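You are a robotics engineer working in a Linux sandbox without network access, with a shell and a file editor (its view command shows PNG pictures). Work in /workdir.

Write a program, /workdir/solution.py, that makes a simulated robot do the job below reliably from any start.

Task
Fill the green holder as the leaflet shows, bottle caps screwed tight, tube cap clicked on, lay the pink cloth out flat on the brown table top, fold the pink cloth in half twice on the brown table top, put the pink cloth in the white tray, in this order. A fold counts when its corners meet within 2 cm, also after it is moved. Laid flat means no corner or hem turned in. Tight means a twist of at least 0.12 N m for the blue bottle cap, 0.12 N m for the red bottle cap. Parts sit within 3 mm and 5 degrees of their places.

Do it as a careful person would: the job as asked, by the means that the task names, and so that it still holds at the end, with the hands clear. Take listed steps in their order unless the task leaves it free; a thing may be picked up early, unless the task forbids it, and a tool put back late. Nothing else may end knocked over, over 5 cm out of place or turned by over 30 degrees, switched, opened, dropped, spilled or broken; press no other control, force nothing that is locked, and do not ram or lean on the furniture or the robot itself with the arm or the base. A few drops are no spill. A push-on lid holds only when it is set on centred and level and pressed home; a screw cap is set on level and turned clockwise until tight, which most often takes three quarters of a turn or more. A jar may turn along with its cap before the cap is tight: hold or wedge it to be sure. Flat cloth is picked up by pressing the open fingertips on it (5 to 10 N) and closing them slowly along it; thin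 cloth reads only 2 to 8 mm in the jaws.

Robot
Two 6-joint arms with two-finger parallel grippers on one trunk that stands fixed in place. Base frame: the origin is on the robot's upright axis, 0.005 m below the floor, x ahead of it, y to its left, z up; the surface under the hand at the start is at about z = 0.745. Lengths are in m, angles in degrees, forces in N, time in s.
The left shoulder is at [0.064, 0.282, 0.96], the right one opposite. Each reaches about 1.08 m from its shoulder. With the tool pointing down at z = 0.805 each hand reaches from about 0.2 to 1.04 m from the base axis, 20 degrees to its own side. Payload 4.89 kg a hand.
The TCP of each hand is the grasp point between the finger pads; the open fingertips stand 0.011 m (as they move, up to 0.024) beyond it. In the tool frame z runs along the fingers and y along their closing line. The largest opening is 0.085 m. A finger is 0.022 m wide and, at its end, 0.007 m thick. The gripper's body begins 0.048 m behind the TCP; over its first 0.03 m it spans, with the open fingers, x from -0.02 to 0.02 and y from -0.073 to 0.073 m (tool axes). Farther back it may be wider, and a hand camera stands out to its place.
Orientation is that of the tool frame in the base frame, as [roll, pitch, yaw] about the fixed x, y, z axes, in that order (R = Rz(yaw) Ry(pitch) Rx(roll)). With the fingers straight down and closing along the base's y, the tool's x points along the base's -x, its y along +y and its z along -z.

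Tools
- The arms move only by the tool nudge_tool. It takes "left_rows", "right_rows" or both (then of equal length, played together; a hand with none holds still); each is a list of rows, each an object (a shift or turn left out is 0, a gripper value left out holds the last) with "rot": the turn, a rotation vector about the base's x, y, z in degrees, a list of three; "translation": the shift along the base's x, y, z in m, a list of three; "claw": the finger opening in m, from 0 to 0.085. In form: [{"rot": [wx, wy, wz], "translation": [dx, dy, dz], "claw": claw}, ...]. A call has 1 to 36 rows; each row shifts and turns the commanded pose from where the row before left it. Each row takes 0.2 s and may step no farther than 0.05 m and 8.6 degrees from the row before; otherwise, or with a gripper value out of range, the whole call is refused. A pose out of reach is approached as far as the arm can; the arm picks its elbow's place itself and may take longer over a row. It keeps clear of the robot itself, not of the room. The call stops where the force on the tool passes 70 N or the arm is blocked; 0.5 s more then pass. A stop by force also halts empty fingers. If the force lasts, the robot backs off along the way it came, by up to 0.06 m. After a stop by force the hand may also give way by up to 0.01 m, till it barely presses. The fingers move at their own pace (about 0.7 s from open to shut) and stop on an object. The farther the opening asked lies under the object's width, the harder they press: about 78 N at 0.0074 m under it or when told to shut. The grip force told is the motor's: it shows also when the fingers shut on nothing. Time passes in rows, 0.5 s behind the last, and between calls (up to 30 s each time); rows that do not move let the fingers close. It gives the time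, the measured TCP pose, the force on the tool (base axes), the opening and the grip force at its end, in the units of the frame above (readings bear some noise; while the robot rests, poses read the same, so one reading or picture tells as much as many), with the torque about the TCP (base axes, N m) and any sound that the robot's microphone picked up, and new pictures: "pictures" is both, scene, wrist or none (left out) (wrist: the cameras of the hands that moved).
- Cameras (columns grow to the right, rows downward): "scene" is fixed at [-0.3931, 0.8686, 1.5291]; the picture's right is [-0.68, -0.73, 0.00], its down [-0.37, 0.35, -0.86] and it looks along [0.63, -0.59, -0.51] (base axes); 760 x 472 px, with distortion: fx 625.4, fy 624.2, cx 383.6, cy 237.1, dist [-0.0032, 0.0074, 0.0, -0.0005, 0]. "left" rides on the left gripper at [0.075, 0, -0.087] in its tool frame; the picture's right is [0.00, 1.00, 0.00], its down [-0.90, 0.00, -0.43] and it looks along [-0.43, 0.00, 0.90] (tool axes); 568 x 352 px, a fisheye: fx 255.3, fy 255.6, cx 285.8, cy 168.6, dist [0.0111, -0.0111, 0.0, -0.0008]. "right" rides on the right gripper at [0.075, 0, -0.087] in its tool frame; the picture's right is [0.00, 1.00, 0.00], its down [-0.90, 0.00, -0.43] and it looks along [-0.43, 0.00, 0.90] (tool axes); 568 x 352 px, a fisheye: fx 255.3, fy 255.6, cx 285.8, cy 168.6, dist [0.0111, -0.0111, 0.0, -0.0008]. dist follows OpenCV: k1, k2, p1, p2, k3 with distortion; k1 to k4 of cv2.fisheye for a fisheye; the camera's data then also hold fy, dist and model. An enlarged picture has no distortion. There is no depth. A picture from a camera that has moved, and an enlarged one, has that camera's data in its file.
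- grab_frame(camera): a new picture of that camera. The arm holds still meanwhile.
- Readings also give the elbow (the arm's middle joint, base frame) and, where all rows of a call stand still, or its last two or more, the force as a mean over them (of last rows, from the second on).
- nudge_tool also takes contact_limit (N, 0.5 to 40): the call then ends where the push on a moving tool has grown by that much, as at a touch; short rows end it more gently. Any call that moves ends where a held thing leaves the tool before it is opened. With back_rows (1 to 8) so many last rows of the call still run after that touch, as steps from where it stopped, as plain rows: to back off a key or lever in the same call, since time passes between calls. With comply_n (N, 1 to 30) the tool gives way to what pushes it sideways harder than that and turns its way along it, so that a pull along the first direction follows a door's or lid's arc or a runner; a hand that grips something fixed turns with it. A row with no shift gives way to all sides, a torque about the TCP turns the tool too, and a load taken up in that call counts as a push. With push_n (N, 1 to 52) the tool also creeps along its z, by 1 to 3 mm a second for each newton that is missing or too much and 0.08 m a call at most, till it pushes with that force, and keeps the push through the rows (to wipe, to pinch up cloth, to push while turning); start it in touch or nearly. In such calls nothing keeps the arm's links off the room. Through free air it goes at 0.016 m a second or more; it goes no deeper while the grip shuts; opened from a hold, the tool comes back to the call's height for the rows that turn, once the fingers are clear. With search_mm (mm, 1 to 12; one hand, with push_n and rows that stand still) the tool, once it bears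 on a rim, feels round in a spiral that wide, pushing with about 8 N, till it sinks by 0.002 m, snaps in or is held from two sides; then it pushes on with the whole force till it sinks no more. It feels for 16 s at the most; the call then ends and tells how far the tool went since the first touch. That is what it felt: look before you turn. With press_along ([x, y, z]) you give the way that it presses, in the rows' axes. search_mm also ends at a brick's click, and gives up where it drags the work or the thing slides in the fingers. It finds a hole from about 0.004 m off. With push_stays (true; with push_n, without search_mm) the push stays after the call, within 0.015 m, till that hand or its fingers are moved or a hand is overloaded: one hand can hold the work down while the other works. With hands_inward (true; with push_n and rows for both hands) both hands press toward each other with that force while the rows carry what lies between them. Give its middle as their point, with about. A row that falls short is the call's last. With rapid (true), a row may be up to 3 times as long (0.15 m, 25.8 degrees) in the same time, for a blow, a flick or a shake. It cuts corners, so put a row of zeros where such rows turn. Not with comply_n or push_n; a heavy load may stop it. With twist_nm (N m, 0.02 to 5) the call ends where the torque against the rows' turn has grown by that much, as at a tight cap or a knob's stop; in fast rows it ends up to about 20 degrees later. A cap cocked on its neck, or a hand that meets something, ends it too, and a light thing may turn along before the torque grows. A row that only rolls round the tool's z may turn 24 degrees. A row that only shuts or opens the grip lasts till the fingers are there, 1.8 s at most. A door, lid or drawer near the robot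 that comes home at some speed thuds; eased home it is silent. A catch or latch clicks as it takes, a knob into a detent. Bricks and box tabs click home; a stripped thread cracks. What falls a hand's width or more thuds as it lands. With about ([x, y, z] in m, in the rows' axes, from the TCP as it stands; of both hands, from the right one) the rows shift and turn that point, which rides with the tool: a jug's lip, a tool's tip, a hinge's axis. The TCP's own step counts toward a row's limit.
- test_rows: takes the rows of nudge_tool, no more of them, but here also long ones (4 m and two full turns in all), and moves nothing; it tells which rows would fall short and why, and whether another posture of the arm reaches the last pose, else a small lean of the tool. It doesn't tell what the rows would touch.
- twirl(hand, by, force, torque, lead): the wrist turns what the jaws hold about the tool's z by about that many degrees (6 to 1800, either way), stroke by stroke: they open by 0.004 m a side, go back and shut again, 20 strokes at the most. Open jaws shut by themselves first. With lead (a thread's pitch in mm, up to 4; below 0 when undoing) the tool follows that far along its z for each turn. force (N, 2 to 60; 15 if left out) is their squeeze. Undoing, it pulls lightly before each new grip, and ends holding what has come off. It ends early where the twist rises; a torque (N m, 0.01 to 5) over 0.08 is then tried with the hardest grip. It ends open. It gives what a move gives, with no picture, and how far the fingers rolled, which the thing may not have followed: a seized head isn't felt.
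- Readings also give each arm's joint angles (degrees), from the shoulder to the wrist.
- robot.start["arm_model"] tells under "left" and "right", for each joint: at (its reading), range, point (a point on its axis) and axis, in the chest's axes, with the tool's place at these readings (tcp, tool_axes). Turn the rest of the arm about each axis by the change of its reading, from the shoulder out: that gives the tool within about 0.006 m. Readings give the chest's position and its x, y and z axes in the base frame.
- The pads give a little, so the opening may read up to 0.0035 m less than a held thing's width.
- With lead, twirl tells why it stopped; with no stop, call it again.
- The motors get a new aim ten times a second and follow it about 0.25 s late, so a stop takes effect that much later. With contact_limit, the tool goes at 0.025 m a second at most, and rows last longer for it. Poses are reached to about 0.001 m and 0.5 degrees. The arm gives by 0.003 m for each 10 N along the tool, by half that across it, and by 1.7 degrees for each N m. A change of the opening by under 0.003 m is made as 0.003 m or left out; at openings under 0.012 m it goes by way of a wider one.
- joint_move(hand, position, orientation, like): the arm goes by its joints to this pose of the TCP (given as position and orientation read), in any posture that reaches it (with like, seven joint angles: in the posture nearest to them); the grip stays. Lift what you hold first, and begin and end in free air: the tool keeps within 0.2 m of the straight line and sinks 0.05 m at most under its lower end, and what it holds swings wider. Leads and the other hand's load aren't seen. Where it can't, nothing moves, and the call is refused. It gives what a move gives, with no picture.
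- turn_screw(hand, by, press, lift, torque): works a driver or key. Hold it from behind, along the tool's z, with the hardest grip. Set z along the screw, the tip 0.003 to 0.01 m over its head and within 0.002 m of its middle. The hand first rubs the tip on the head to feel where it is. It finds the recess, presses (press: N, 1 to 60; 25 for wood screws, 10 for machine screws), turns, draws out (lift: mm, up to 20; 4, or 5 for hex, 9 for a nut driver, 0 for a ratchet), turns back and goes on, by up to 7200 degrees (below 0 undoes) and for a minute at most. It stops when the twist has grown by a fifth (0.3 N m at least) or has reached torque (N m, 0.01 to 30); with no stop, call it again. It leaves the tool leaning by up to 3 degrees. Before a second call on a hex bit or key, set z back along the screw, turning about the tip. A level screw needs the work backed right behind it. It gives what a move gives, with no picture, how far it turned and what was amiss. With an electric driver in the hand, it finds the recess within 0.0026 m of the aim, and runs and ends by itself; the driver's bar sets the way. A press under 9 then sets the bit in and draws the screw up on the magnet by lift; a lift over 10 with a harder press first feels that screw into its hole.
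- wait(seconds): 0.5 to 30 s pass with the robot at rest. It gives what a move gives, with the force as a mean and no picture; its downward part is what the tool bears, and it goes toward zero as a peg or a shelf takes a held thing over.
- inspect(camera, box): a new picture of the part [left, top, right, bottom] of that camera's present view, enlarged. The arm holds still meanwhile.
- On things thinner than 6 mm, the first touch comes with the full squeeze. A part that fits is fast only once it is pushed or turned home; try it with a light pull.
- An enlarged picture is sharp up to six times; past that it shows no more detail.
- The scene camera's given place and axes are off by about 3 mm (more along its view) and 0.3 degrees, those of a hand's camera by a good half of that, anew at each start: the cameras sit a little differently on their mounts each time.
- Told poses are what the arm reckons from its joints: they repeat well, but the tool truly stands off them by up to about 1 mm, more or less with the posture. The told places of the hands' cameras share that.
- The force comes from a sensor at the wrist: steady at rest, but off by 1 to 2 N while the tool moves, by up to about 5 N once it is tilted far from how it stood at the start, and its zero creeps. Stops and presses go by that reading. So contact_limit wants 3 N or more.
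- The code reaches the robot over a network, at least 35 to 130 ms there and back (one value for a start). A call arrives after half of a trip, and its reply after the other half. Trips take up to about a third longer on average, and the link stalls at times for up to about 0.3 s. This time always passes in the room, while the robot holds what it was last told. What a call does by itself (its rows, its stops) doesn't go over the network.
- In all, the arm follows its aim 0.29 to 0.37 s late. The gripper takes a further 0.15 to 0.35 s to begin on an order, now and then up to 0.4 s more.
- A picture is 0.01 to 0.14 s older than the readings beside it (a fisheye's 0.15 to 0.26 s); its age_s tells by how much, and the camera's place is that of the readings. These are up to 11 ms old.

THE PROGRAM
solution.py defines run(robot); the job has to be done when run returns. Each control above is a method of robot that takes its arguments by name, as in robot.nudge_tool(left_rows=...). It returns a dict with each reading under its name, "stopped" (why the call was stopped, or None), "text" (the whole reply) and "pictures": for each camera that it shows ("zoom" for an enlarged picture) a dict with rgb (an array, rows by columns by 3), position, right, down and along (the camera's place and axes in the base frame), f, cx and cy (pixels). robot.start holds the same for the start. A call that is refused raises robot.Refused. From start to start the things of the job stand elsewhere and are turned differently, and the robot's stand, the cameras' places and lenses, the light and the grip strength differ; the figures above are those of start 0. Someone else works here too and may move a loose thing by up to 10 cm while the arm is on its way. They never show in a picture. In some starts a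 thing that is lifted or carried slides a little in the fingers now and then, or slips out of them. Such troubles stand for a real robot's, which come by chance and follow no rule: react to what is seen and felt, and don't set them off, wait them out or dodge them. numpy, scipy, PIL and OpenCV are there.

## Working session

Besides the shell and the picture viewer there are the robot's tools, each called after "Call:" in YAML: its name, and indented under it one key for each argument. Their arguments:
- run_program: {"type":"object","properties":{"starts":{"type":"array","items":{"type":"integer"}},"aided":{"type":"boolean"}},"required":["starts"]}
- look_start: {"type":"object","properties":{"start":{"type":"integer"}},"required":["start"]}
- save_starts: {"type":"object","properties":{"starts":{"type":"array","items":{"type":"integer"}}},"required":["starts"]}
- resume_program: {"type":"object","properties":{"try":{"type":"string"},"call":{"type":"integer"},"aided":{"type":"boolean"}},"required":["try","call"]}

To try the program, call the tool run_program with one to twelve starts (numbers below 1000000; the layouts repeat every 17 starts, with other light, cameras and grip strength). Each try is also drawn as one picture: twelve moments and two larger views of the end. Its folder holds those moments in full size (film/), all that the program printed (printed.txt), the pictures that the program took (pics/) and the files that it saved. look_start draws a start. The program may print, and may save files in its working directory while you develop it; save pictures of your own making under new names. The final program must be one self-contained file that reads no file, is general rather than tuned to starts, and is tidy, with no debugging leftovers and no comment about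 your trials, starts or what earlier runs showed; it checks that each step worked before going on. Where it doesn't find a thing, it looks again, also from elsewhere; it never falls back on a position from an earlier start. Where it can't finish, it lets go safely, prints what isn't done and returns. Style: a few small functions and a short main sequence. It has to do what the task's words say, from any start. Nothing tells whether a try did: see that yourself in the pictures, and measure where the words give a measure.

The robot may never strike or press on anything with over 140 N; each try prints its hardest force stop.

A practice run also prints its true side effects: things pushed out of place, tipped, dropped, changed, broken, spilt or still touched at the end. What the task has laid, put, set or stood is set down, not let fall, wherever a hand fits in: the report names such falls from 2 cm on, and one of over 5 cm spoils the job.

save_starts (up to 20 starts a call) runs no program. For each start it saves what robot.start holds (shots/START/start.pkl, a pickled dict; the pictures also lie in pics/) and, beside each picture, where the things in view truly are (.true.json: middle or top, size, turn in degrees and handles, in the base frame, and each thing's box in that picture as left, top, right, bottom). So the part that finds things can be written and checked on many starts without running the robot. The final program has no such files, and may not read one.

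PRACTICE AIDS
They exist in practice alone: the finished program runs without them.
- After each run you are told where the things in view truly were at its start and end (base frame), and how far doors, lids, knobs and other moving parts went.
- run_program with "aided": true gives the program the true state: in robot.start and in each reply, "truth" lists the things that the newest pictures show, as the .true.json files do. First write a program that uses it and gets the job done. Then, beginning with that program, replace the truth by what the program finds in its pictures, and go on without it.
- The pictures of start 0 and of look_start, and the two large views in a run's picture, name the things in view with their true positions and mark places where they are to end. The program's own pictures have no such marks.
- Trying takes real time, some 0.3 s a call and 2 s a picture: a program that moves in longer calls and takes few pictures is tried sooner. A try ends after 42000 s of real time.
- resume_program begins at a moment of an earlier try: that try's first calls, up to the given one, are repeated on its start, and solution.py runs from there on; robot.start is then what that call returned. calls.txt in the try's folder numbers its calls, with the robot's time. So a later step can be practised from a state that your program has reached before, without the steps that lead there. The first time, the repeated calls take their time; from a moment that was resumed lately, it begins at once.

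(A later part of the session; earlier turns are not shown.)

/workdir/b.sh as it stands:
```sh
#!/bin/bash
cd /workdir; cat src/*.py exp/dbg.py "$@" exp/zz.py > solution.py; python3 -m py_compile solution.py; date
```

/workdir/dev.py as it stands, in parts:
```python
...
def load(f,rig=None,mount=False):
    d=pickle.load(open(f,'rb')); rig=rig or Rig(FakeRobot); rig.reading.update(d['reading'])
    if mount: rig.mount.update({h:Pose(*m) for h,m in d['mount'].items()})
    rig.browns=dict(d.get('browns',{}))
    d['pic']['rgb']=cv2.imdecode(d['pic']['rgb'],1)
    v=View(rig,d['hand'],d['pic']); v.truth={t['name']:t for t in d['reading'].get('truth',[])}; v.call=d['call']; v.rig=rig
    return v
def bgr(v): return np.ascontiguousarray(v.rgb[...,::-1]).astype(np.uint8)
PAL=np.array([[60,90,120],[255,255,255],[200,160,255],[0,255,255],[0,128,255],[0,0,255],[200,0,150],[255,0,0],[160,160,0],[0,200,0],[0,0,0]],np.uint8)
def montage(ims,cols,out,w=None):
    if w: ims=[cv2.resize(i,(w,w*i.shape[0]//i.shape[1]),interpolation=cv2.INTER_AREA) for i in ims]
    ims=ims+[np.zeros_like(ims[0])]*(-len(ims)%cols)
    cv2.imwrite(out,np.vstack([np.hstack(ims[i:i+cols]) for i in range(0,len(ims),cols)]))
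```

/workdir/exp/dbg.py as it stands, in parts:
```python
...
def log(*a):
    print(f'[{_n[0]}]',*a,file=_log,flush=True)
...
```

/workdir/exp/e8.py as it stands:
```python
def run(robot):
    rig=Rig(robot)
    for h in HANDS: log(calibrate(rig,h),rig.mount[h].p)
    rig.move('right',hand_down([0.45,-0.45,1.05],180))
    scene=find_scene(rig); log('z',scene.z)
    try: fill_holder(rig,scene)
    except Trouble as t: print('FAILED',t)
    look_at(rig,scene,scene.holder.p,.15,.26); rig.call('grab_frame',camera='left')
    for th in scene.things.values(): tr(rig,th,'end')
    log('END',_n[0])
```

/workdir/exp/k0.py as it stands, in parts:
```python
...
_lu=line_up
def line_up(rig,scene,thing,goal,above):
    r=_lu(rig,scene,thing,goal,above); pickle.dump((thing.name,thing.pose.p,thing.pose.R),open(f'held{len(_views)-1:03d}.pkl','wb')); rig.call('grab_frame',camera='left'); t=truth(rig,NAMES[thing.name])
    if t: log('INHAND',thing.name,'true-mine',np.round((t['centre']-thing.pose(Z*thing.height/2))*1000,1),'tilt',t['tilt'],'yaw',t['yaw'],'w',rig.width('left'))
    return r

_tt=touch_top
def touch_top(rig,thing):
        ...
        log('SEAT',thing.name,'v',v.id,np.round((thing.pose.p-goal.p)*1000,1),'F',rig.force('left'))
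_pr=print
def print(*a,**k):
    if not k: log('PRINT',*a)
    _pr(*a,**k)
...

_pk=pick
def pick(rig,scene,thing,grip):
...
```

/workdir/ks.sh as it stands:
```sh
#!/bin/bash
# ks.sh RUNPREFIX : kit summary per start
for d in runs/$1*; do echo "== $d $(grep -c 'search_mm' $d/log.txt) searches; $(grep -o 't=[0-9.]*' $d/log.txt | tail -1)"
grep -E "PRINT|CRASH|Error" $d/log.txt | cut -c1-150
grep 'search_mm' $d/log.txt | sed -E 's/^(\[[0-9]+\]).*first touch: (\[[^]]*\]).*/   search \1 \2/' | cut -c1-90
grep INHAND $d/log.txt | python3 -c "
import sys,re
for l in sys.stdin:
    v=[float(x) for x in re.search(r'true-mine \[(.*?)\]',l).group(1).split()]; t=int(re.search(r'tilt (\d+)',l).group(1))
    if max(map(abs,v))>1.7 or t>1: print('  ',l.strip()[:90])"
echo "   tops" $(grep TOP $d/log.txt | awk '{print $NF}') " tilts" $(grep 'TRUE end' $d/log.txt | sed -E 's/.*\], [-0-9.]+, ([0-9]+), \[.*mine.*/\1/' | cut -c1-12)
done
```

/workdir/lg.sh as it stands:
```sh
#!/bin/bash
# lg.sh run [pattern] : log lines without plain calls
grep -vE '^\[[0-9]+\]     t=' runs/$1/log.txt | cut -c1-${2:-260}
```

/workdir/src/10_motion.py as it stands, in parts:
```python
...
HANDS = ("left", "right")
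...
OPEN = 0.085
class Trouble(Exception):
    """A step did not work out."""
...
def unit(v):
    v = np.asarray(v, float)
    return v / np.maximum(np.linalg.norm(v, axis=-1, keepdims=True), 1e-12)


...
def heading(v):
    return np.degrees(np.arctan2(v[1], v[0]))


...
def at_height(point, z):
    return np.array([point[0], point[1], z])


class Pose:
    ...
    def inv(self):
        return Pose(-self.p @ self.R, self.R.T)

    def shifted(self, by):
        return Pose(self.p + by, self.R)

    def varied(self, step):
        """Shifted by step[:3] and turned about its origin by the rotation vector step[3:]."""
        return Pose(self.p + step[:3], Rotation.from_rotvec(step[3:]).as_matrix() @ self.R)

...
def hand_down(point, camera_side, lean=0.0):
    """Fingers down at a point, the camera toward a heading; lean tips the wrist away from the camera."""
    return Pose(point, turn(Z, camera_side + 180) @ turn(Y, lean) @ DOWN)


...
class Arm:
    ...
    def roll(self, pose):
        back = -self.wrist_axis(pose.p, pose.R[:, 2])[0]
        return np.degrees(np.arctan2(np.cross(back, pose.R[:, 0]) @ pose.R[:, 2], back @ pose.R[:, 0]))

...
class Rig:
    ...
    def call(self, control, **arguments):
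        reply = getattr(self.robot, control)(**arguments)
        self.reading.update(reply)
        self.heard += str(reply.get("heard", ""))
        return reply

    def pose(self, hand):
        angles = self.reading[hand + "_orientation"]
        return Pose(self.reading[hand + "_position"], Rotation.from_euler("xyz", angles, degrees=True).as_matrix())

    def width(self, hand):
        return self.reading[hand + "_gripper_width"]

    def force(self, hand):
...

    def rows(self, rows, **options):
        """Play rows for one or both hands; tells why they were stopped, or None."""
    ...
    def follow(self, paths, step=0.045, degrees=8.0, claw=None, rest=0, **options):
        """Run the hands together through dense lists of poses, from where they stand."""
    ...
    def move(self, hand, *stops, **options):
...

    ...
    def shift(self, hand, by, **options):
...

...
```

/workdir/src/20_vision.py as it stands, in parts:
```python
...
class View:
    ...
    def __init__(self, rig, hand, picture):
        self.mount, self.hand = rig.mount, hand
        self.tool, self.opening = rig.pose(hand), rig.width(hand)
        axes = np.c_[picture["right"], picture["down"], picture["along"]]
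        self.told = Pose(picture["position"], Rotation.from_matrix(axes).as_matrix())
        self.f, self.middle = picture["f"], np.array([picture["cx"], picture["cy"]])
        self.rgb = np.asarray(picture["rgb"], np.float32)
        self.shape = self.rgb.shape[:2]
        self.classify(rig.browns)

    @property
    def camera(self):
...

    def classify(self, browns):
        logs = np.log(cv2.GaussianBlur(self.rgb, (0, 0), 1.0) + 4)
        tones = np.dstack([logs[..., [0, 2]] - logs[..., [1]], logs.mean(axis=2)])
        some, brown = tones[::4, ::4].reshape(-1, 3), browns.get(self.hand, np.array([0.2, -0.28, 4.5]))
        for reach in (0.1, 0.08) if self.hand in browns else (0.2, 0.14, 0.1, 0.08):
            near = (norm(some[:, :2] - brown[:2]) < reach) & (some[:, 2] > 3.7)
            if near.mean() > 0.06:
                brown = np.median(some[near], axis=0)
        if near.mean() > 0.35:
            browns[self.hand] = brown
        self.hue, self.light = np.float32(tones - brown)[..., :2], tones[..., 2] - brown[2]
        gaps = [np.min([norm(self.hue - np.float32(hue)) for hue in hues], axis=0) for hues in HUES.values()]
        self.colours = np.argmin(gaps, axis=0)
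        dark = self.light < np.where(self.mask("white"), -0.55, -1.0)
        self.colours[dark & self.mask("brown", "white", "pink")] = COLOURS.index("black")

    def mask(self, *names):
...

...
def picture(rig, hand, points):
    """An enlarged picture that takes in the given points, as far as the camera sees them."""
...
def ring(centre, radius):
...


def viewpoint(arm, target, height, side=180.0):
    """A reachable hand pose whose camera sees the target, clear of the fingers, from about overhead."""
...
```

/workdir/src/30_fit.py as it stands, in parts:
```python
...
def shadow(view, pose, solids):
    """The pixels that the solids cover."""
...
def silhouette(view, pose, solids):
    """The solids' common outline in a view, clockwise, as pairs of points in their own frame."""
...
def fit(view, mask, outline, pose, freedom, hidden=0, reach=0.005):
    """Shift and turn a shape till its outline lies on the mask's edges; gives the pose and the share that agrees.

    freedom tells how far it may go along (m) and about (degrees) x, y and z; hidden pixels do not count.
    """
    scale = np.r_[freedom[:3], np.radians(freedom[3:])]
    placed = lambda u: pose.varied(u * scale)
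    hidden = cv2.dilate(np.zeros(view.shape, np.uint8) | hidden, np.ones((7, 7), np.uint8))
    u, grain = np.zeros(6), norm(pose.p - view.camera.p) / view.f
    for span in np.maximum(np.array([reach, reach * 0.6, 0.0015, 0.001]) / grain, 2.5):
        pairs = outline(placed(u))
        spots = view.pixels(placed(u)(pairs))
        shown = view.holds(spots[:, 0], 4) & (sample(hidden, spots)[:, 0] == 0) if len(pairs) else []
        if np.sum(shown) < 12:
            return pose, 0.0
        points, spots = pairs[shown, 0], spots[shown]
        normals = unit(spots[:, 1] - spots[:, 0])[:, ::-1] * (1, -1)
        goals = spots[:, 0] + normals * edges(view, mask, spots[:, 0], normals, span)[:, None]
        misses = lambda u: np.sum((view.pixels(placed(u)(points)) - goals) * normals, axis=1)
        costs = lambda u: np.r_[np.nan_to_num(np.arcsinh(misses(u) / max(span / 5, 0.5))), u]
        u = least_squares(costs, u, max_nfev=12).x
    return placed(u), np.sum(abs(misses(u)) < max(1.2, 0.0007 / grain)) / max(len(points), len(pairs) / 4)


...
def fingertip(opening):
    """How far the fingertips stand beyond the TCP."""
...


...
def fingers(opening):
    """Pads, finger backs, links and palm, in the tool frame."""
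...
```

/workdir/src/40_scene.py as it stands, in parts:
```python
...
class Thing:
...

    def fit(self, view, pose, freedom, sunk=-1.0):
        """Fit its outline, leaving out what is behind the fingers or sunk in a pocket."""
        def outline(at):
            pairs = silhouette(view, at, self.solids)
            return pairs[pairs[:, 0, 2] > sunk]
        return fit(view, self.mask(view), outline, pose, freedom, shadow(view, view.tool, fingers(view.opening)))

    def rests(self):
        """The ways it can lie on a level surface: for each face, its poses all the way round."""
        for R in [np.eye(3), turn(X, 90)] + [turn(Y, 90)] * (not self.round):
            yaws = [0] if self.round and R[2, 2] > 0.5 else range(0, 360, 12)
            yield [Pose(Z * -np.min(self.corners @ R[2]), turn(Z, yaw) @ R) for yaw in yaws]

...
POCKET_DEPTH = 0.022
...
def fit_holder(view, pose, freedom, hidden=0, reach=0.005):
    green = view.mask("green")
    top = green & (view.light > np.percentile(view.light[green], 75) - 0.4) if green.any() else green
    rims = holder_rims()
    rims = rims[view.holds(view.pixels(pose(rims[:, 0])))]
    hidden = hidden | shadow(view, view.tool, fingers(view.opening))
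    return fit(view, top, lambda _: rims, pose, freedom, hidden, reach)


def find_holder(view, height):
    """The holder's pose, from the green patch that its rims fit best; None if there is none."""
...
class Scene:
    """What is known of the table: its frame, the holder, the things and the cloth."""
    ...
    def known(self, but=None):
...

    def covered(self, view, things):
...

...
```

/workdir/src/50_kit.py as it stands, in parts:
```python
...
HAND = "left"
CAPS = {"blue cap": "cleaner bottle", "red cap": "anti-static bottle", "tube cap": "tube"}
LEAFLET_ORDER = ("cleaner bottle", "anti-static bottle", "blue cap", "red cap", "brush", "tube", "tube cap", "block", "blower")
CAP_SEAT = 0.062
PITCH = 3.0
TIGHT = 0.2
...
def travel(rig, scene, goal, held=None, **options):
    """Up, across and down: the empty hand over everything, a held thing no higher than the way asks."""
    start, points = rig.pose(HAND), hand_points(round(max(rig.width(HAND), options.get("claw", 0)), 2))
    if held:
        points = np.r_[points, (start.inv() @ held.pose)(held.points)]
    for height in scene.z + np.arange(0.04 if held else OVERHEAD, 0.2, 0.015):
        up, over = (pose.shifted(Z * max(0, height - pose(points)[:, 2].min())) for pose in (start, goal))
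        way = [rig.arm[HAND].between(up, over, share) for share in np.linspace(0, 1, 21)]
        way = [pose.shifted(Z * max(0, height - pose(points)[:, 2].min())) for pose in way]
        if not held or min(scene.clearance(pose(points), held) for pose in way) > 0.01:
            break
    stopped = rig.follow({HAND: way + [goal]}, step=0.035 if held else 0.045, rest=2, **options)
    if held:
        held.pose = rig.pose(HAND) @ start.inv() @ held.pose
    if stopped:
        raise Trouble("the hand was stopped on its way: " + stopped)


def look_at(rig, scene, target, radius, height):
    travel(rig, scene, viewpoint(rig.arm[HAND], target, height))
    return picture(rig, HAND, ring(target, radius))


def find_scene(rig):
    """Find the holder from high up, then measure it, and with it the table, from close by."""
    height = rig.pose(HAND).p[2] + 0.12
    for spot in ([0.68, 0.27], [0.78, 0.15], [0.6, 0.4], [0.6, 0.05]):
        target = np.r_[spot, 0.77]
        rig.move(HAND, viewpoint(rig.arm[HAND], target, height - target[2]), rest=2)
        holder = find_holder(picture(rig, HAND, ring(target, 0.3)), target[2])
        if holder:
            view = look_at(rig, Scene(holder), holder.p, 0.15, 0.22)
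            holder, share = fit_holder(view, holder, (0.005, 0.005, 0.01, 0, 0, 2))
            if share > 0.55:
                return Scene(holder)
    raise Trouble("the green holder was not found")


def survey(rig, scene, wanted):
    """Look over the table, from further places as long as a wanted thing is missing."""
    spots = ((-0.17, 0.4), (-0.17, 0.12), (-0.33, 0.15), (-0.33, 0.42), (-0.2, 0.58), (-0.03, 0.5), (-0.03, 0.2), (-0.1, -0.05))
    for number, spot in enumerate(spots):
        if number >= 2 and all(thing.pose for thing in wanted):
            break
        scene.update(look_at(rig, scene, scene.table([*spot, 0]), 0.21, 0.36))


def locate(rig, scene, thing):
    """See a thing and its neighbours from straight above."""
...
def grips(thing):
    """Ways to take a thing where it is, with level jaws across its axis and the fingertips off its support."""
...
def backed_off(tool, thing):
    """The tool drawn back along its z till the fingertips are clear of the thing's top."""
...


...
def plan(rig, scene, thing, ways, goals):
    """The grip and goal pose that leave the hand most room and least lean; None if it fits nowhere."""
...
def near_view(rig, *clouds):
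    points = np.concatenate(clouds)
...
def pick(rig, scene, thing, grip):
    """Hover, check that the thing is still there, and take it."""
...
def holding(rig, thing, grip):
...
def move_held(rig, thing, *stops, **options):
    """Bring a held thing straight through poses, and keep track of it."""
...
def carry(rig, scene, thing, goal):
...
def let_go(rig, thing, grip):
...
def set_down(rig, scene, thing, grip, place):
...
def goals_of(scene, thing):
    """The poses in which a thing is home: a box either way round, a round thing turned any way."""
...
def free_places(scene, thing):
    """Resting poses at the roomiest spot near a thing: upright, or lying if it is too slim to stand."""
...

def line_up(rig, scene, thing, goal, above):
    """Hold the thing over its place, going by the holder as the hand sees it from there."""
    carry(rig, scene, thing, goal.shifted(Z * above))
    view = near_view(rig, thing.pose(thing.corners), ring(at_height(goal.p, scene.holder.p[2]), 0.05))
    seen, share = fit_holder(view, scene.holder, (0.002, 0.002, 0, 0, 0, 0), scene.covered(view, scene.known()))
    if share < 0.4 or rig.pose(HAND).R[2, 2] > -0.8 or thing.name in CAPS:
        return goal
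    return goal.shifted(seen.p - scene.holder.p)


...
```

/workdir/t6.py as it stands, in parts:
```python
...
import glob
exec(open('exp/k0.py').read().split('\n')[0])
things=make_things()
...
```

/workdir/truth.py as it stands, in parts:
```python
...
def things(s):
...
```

View /workdir/m.png

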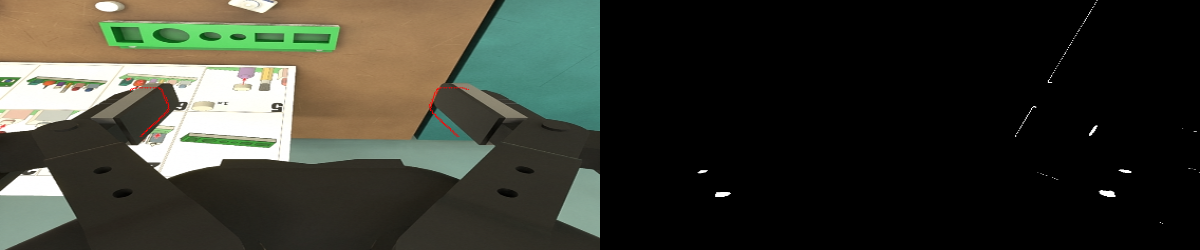

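```bash
cd /workdir && python3 - <<'E'
p='src/20_vision.py'; s=open(p).read()
s=s.replace('''        some, brown = tones[::4, ::4].reshape(-1, 3), browns.get(self.hand, np.array([0.2, -0.28, 4.5]))
''','''        some = tones[::4, ::4][self.hidden[::4, ::4] == 0]
        brown = browns.get(self.hand, np.array([0.2, -0.28, 4.5]))
''')
s=s.replace('''        self.classify(rig.browns)
''','''        self.hidden = shadow(self, self.tool, fingers(self.opening))
        self.classify(rig.browns)
''')
open(p,'w').write(s)

p='src/30_fit.py'; s=open(p).read()
s=s.replace('''    hidden = cv2.dilate(np.zeros(view.shape, np.uint8) | hidden, np.ones((7, 7), np.uint8))
''','''    hidden = cv2.dilate(np.zeros(view.shape, np.uint8) | hidden, np.ones((7, 7), np.uint8))
''')
s=s.replace("max(1.2, 0.0007 / grain)","max(1.4, 0.0009 / grain)")
open(p,'w').write(s)

p='src/40_scene.py'; s=open(p).read()
a=s.index('    def fit(self, view, pose, freedom, sunk'); b=s.index('    def rests(self)')
s=s[:a]+'''    def fit(self, view, pose, freedom):
        return fit(view, self.mask(view), lambda at: silhouette(view, at, self.solids), pose, freedom, view.hidden)

'''+s[b:]
s=s.replace('''    hidden = hidden | shadow(view, view.tool, fingers(view.opening))
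    return fit(view, top, lambda _: rims, pose, freedom, hidden, reach)''','''    return fit(view, top, lambda _: rims, pose, freedom, view.hidden | hidden, reach)''')
open(p,'w').write(s)

p='src/50_kit.py'; s=open(p).read()
a=s.index('def find_scene('); b=s.index('def survey(')
s=s[:a]+'''def feel(rig, scene, point, sides):
    """Touch down on a point with the closed fingertips; tells how much higher than that they met something."""
    poses = [hand_down(point + Z * (fingertip(0) + 0.027), heading(scene.holder.R[:, 0]) + side) for side in sides]
    arm, now = rig.arm[HAND], rig.pose(HAND)
    travel(rig, scene, min(poses, key=lambda pose: abs(arm.roll(pose) - arm.roll(now))), claw=0)
    rig.shift(HAND, -Z * 0.035, step=0.002, contact_limit=4)
    return rig.pose(HAND).p[2] - fingertip(0) - point[2]


def glimpse_holder(rig):
    height = rig.pose(HAND).p[2] + 0.12
    for spot in ([0.68, 0.27], [0.78, 0.15], [0.6, 0.4], [0.6, 0.05], [0.8, 0.4]):
        target = np.r_[spot, 0.77]
        rig.move(HAND, viewpoint(rig.arm[HAND], target, height - target[2]), rest=2)
        holder = find_holder(picture(rig, HAND, ring(target, 0.3)), target[2])
        if holder:
            return holder
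    raise Trouble("the green holder was not found")


def find_scene(rig):
    """Measure the holder, and with it the table, by sight and touch; the touch also sets the camera's depth right."""
    scene = Scene(glimpse_holder(rig))
    for spot in ((-0.27, 0.3), (-0.27, 0.1), (-0.2, 0.42)):
        look_at(rig, scene, scene.table([*spot, 0]), 0.1, 0.3)
        if calibrate(rig, HAND):
            break
    view = look_at(rig, scene, scene.holder.p, 0.15, 0.22)
    holder, share = fit_holder(view, scene.holder, (0.005, 0.005, 0.01, 0, 0, 2))
    rise = feel(rig, Scene(holder), holder([-0.018, 0.003, 0]), (180,))
    if share < 0.5 or not -0.007 < rise < 0.01:
        raise Trouble("the green holder is not where it seemed to be")
    toward = view.tool(Z * fingertip(view.opening)) - view.camera.p
    rig.mount[HAND] = view.told.inv() @ view.camera.shifted(toward * rise / toward[2])
    rig.shift(HAND, Z * 0.12)
    return Scene(fit_holder(view, holder.shifted(Z * rise), (0.005, 0.005, 0, 0, 0, 1))[0])


'''+s[b:]
s=s.replace('''    travel(rig, scene, viewpoint(rig.arm[HAND], target, height))''','''    travel(rig, scene, viewpoint(rig.arm[HAND], target, height), claw=OPEN)''')
a=s.index('def line_up('); 
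s=s[:a]+'''def line_up(rig, scene, thing, goal):
    """Hold the thing over its pocket, and correct the goal by the holder as the hand sees it from there."""
    carry(rig, scene, thing, goal.shifted(Z * (POCKET_DEPTH + 0.011)))
    view = near_view(rig, thing.pose(thing.corners), ring(at_height(goal.p, scene.holder.p[2]), 0.05))
    seen, share = fit_holder(view, scene.holder, (0.002, 0.002, 0, 0, 0, 0), scene.covered(view, scene.known()))
    return goal.shifted(seen.p - scene.holder.p) if share > 0.4 and view.tool.R[2, 2] < -0.8 else goal


def corner_first(rig, scene, thing, goal):
    """Dip the foot's corner into the pocket, bring it up against the walls and stand the thing up there."""
    lead, mouth = scene.holder.R @ unit([-1, -1, 0]), goal.shifted(Z * POCKET_DEPTH)
    tipped = lambda aside, up, degrees: mouth.varied(np.r_[lead * aside + Z * up, np.cross(Z, lead) * np.radians(degrees)])
    move_held(rig, thing, tipped(-0.003, 0.011, 7), step=0.004, degrees=2)
    if move_held(rig, thing, tipped(-0.003, -0.0005, 7), step=0.0015, contact_limit=4):
        mouth = mouth.shifted(Z * (thing.pose.p[2] - mouth.p[2] + 0.001))
    move_held(rig, thing, tipped(0.0015, -0.0005, 7), tipped(0.0015, -0.0025, 0), tipped(0, -0.004, 0), step=0.0015, degrees=1)


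def lower_home(rig, thing, goal, slack):
    """Lower a held thing till it sits; feel for the opening if it lands on the rim."""
    move_held(rig, thing, goal.shifted(-Z * 0.003), step=0.002, contact_limit=6)
    if thing.pose.p[2] > goal.p[2] + slack:
        held = rig.pose(HAND).inv() @ thing.pose
        rig.rows({HAND: [{}] * 3}, push_n=10, search_mm=4, press_along=[0, 0, -1])
        thing.pose = rig.pose(HAND) @ held
    if thing.pose.p[2] > goal.p[2] + slack:
        raise Trouble(f"the {thing.name} does not go in")


def fasten(rig, scene, thing, grip):
    """Screw tight or click on what needs it, and let go; tells whether that worked and the top is at its height."""
    done = True
    if thing.name in SCREW_CAPS:
        done = "torque" in str(rig.call("twirl", hand=HAND, by=1200, force=15, torque=TIGHT, lead=PITCH)["stopped"])
    let_go(rig, thing, grip)
    rise = feel(rig, scene, thing.pose(Z * thing.height), (90, 270))
    if thing.name == "tube cap" and abs(rise) < 0.005:
        rig.rows({HAND: [{}] * 12}, push_n=52, press_along=[0, 0, -1])
        return "snap" in rig.heard
    return done and abs(rise) < 0.003


def take_again(rig, scene, thing, grip, hold):
    """Take a badly seated thing where it was let go; a screw cap is undone first."""
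    travel(rig, scene, backed_off(hold, thing).shifted(Z * 0.02), claw=grip.opening)
    rig.follow({HAND: [hold]}, step=0.004, contact_limit=5)
    if thing.name in SCREW_CAPS:
        rig.call("twirl", hand=HAND, by=-1000, force=15, lead=-PITCH)
    rig.grip([HAND], grip.width - thing.give)
    thing.pose = rig.pose(HAND) @ grip.tool.inv()


def seat(rig, scene, thing, grip, goal):
    """Set a held thing in its pocket or on its neck, and make it fast."""
    if thing.name in CAPS:
        carry(rig, scene, thing, goal.shifted(Z * (scene.things[CAPS[thing.name]].height - CAP_SEAT + 0.008)))
    else:
        goal = line_up(rig, scene, thing, goal)
        corner_first(rig, scene, thing, goal)
    rig.heard = ""
    lower_home(rig, thing, goal, 0.012)
    if not holding(rig, thing, grip):
        raise Trouble(f"the {thing.name} has left the jaws")
    thing.pose, hold = goal, rig.pose(HAND)
    thing.home = fasten(rig, scene, thing, grip)
    if not thing.home:
        take_again(rig, scene, thing, grip, hold)
        raise Trouble(f"the {thing.name} did not sit right")


def install(rig, scene, thing):
    """Take a thing from the table and seat it; where no grip allows that, move it to a free spot instead."""
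    locate(rig, scene, thing)
    ways = list(grips(thing))
    straight = [grip for grip in ways if thing.name not in CAPS or grip.tool.R[2, 2] < -0.999]
    direct = plan(rig, scene, thing, straight, goals_of(scene, thing))
    grip, goal = direct or plan(rig, scene, thing, ways, free_places(scene, thing)) or (None, None)
    if not grip:
        raise Trouble(f"the hand has no room to take the {thing.name}")
    pick(rig, scene, thing, grip)
    origin = thing.pose
    try:
        (seat if direct else set_down)(rig, scene, thing, grip, goal)
    except Trouble:
        if holding(rig, thing, grip):
            set_down(rig, scene, thing, grip, origin)
        raise


def fill_holder(rig, scene):
    survey(rig, scene, scene.things.values())
    for name in LEAFLET_ORDER:
        thing = scene.things[name]
        for _ in range(7):
            try:
                install(rig, scene, thing)
            except Trouble as trouble:
                print("Trying again:", trouble)
                rig.shift(HAND, Z * 0.04, claw=rig.width(HAND) + 0.006)
            if thing.home:
                break
        else:
            raise Trouble(f"the {name} is not in its place")
'''
s=s.replace('LEAFLET_ORDER =','SCREW_CAPS = ("blue cap", "red cap")\nLEAFLET_ORDER =')
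s=s.replace('''    stopped = rig.follow({HAND: way + [goal]}, step=0.035 if held else 0.045, rest=2, **options)
''','''    stopped = rig.follow({HAND: way + [goal]}, step=0.035 if held else 0.045, rest=2, **options)
''')
open(p,'w').write(s)

p='exp/k0.py'; s=open(p).read()
s=s.replace("def line_up(rig,scene,thing,goal,above):","def line_up(rig,scene,thing,goal):").replace("_lu(rig,scene,thing,goal,above); pickle.dump((thing.name,thing.pose.p,thing.pose.R),open(f'held{len(_views)-1:03d}.pkl','wb'));","_lu(rig,scene,thing,goal);")
a=s.index('_tt=touch_top'); b=s.index('_pr=print')
s=s[:a]+'''_tt=feel
def feel(*a):
    r=_tt(*a); log('TOP',round(r*1000,1)); return r
_lh=lower_home
def lower_home(rig,thing,goal,slack):
    try: _lh(rig,thing,goal,slack)
    finally: log('SEAT',thing.name,np.round((thing.pose.p-goal.p)*1000,1),'F',rig.force('left'))
_cal=calibrate
def calibrate(rig,h):
    r=_cal(rig,h); log('CAL',h,r,rig.mount[h].p); return r
'''+s[b:]
s=s[:s.index('_pk=pick')]
open(p,'w').write(s)
p='exp/e8.py'; s=open(p).read()
s=s.replace("    for h in HANDS: log(calibrate(rig,h),rig.mount[h].p)\n","")
open(p,'w').write(s)
E
./b.sh exp/k0.py exp/e8.py
```

```text
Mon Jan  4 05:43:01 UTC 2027
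```

Call:
run_program:
  starts: [10,3]
  aided: true

```text
start 10: the program ran to its end; ended at 337 s after 117 calls; force stops 0; side effects: none; picture: runs/019_start10/film.png
truly, at the start (base frame, m): cleaner dropper bottle middle [0.646, 0.278, 0.777], turned -122.0 degrees; anti-static dropper bottle middle [0.571, 0.332, 0.777], turned -171.0 degrees; yellow dusting brush middle [0.522, 0.293, 0.744], turned 90.0 degrees; purple swab tube middle [0.527, 0.206, 0.773], turned 81.0 degrees; orange dust blower middle [0.648, -0.017, 0.783], turned -34.0 degrees; teal polishing block middle [0.588, 0.444, 0.763], turned 143.0 degrees; blue bottle cap middle [0.576, 0.174, 0.748], turned -175.0 degrees; red bottle cap middle [0.555, 0.037, 0.748], turned -148.0 degrees; white tube cap middle [0.656, 0.124, 0.745], turned 1.0 degrees; pink cloth middle [0.658, -0.137, 0.753], its own corners [[0.667, -0.08, 0.738], [0.727, -0.158, 0.738], [0.715, -0.253, 0.738], [0.602, -0.123, 0.742]], 29% lying open; brown table top top [0.774, -0.081, 0.737], turned -93.0 degrees; tray top [0.607, -0.403, 0.741], turned -93.0 degrees; white tray middle [0.607, -0.403, 0.747], turned -93.0 degrees; wiping kit leaflet middle [0.914, 0.103, 0.869], turned -92.0 degrees
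truly, at the end (base frame, m): cleaner dropper bottle middle [0.734, 0.336, 0.781], turned -93.0 degrees; anti-static dropper bottle middle [0.732, 0.289, 0.781], turned -94.0 degrees; yellow dusting brush middle [0.522, 0.293, 0.744], turned 90.0 degrees; purple swab tube middle [0.527, 0.206, 0.773], turned 81.0 degrees; orange dust blower middle [0.648, -0.017, 0.783], turned -34.0 degrees; teal polishing block middle [0.588, 0.444, 0.763], turned 143.0 degrees; blue bottle cap middle [0.734, 0.336, 0.815], turned -84.0 degrees; red bottle cap middle [0.732, 0.289, 0.815], turned -42.0 degrees; white tube cap middle [0.656, 0.124, 0.745], turned 1.0 degrees; pink cloth middle [0.658, -0.137, 0.753], its own corners [[0.667, -0.08, 0.738], [0.727, -0.158, 0.738], [0.715, -0.253, 0.738], [0.602, -0.123, 0.742]], 29% lying open; brown table top top [0.774, -0.081, 0.737], turned -93.0 degrees; tray top [0.607, -0.403, 0.741], turned -93.0 degrees; wiping kit leaflet middle [0.914, 0.103, 0.869], turned -92.0 degrees; white tray middle [0.607, -0.403, 0.747], turned -93.0 degrees
Trying again: the brush is no longer where it was
Trying again: the brush is no longer where it was
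Trying again: the brush is no longer where it was
Trying again: the brush is no longer where it was
Trying again: the brush is no longer where it was
Trying again: the brush is no longer where it was
Trying again: the brush is no longer where it was
FAILED the brush is not in its place

start 3: the program ran to its end; ended at 454 s after 175 calls; force stops 0; side effects: none; picture: runs/019_start3/film.png
truly, at the start (base frame, m): cleaner dropper bottle middle [0.531, 0.426, 0.776], turned -77.0 degrees; anti-static dropper bottle middle [0.576, 0.209, 0.776], turned 166.0 degrees; yellow dusting brush middle [0.51, 0.246, 0.743], turned 108.0 degrees; purple swab tube middle [0.587, 0.093, 0.772], turned 38.0 degrees; orange dust blower middle [0.507, -0.009, 0.782], turned -54.0 degrees; teal polishing block middle [0.456, 0.164, 0.762], turned -180.0 degrees; blue bottle cap middle [0.621, -0.009, 0.747], turned -100.0 degrees; red bottle cap middle [0.574, 0.507, 0.747], turned -122.0 degrees; white tube cap middle [0.539, 0.08, 0.744], turned 7.0 degrees; pink cloth middle [0.717, -0.079, 0.753], its own corners [[0.717, -0.016, 0.737], [0.78, -0.111, 0.746], [0.793, -0.164, 0.737], [0.651, -0.083, 0.737]], 26% lying open; brown table top top [0.783, -0.023, 0.736], turned -85.0 degrees; tray top [0.66, -0.364, 0.74], turned -85.0 degrees; wiping kit leaflet middle [0.906, 0.167, 0.868], turned -84.0 degrees; white tray middle [0.66, -0.364, 0.746], turned -85.0 degrees
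truly, at the end (base frame, m): cleaner dropper bottle middle [0.69, 0.385, 0.78], turned -87.0 degrees; anti-static dropper bottle middle [0.694, 0.338, 0.78], turned -88.0 degrees; yellow dusting brush middle [0.696, 0.304, 0.797], turned 63.0 degrees; purple swab tube middle [0.699, 0.274, 0.776], turned -15.0 degrees; orange dust blower middle [0.703, 0.232, 0.786], turned -77.0 degrees; teal polishing block middle [0.705, 0.186, 0.766], turned -86.0 degrees; blue bottle cap middle [0.69, 0.385, 0.814], turned 12.0 degrees; red bottle cap middle [0.694, 0.338, 0.814], turned -54.0 degrees; white tube cap middle [0.699, 0.274, 0.81], turned -55.0 degrees; pink cloth middle [0.717, -0.079, 0.753], its own corners [[0.717, -0.016, 0.737], [0.78, -0.111, 0.746], [0.793, -0.164, 0.737], [0.651, -0.083, 0.737]], 26% lying open; brown table top top [0.783, -0.023, 0.736], turned -85.0 degrees; tray top [0.66, -0.364, 0.74], turned -85.0 degrees; wiping kit leaflet middle [0.906, 0.167, 0.868], turned -84.0 degrees; white tray middle [0.66, -0.364, 0.746], turned -85.0 degrees
Trying again: the tube cap is no longer where it was
```

```bash
cd /workdir && ./ks.sh 019; grep -hE "CAL|\] z " runs/019*/log.txt
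```

```text
== runs/019_start10 0 searches; t=336.6
[83] PRINT Trying again: the brush is no longer where it was
[88] PRINT Trying again: the brush is no longer where it was
[93] PRINT Trying again: the brush is no longer where it was
[98] PRINT Trying again: the brush is no longer where it was
[103] PRINT Trying again: the brush is no longer where it was
[108] PRINT Trying again: the brush is no longer where it was
[113] PRINT Trying again: the brush is no longer where it was
[114] PRINT FAILED the brush is not in its place
   tops -0.1 -0.4 -0.2 0.4 0.5  tilts 0 0 0 0 0 90 0 0 0
== runs/019_start3 0 searches; t=453.8
[119] PRINT Trying again: the tube cap is no longer where it was
   [164] INHAND blower true-mine [ 1.8 -1.7  1.3] tilt 0 yaw -76.0 w 0.0323
   tops -0.5 0.0 0.0 0.9 0.7 0.0 0.2 1.5 -0.6 -0.4  tilts 0 0 0 0 0 0 0 0 0
[6] CAL left True [-0.0014  0.0021 -0.0036]
[11] z 0.7361559149954896
[6] CAL left True [ 0.0018  0.0002 -0.0011]
[11] z 0.7346559149954897
```

```bash
cd /workdir && ./lg.sh 019_start10 200 | grep -B4 -m2 "no longer" | cut -c1-220; ./lg.sh 019_start3 200 | grep -B3 -m1 "no longer" | cut -c1-200; id=$(./lg.sh 019_start10 | grep -m1 -B1 "no longer" | grep -oE 'v [0-9]+' | cut -c3-); id3=$(./lg.sh 019_start3 | grep -m1 -B1 "no longer" | grep -oE 'v [0-9]+' | cut -c3-); python3 - <<E
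from dev import *
ims=[]
for f in ('runs/019_start10/view%03d.pkl'%($id-1),'runs/019_start10/view%03d.pkl'%$id,'runs/019_start3/view%03d.pkl'%$id3):
    v=load(f,mount=True); ims+=[cv2.resize(bgr(v),(400,400)),cv2.resize(PAL[v.colours],(400,400))]
montage(ims,4,'m.png')
E
```

```text
[79] TOP 0.5
[81]   SCENE v 16 block:0.45 blower:0.72 tube:0.99 brush:0.92L tube c:1.00
[81] PLAN brush [521.4, 350.0, 743.6] z[0.002, -1.0, 0.0] yaw0.1 w0.016 o0.034 take [521.5, 278.7, 763.4] z[-0.001, 0.5, -0.866] yaw-89.9 0.0084 put [733.7, 235.0, 811.5] z[-0.183, 0.847, -0.5] yaw102
[83]   FIT brush v 17 0.00 d [0. 0. 0.] [0. 0. 0.]
[83] PRINT Trying again: the brush is no longer where it was
[86]   SCENE v 18 block:0.36 blower:0.58 tube:0.99 brush:0.92L tube c:1.00
[86] PLAN brush [521.2, 350.1, 743.6] z[0.004, -1.0, 0.0] yaw0.2 w0.016 o0.034 take [521.4, 278.8, 763.4] z[-0.002, 0.5, -0.866] yaw-89.8 0.0084 put [733.7, 235.0, 811.5] z[-0.183, 0.847, -0.5] yaw102
[88]   FIT brush v 19 0.00 d [0. 0. 0.] [0. 0. 0.]
[88] PRINT Trying again: the brush is no longer where it was
[117]   SCENE v 22 block:1.00 blower:0.91 tube c:1.00
[117] PLAN tube cap [538.2, 79.8, 734.7] z[0.0, 0.0, 1.0] yaw1.0 w0.023 o0.041 take [538.2, 79.8, 762.0] z[0.0, 0.0, -1.0] yaw151.0 0.0169 put [698.7, 274.8, 828.0] z[0.0, 0.0, -1.0] yaw109.7 0.0065 0
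[119]   FIT tube cap v 23 0.00 d [0. 0. 0.] [0. 0. 0.]
[119] PRINT Trying again: the tube cap is no longer where it was
```

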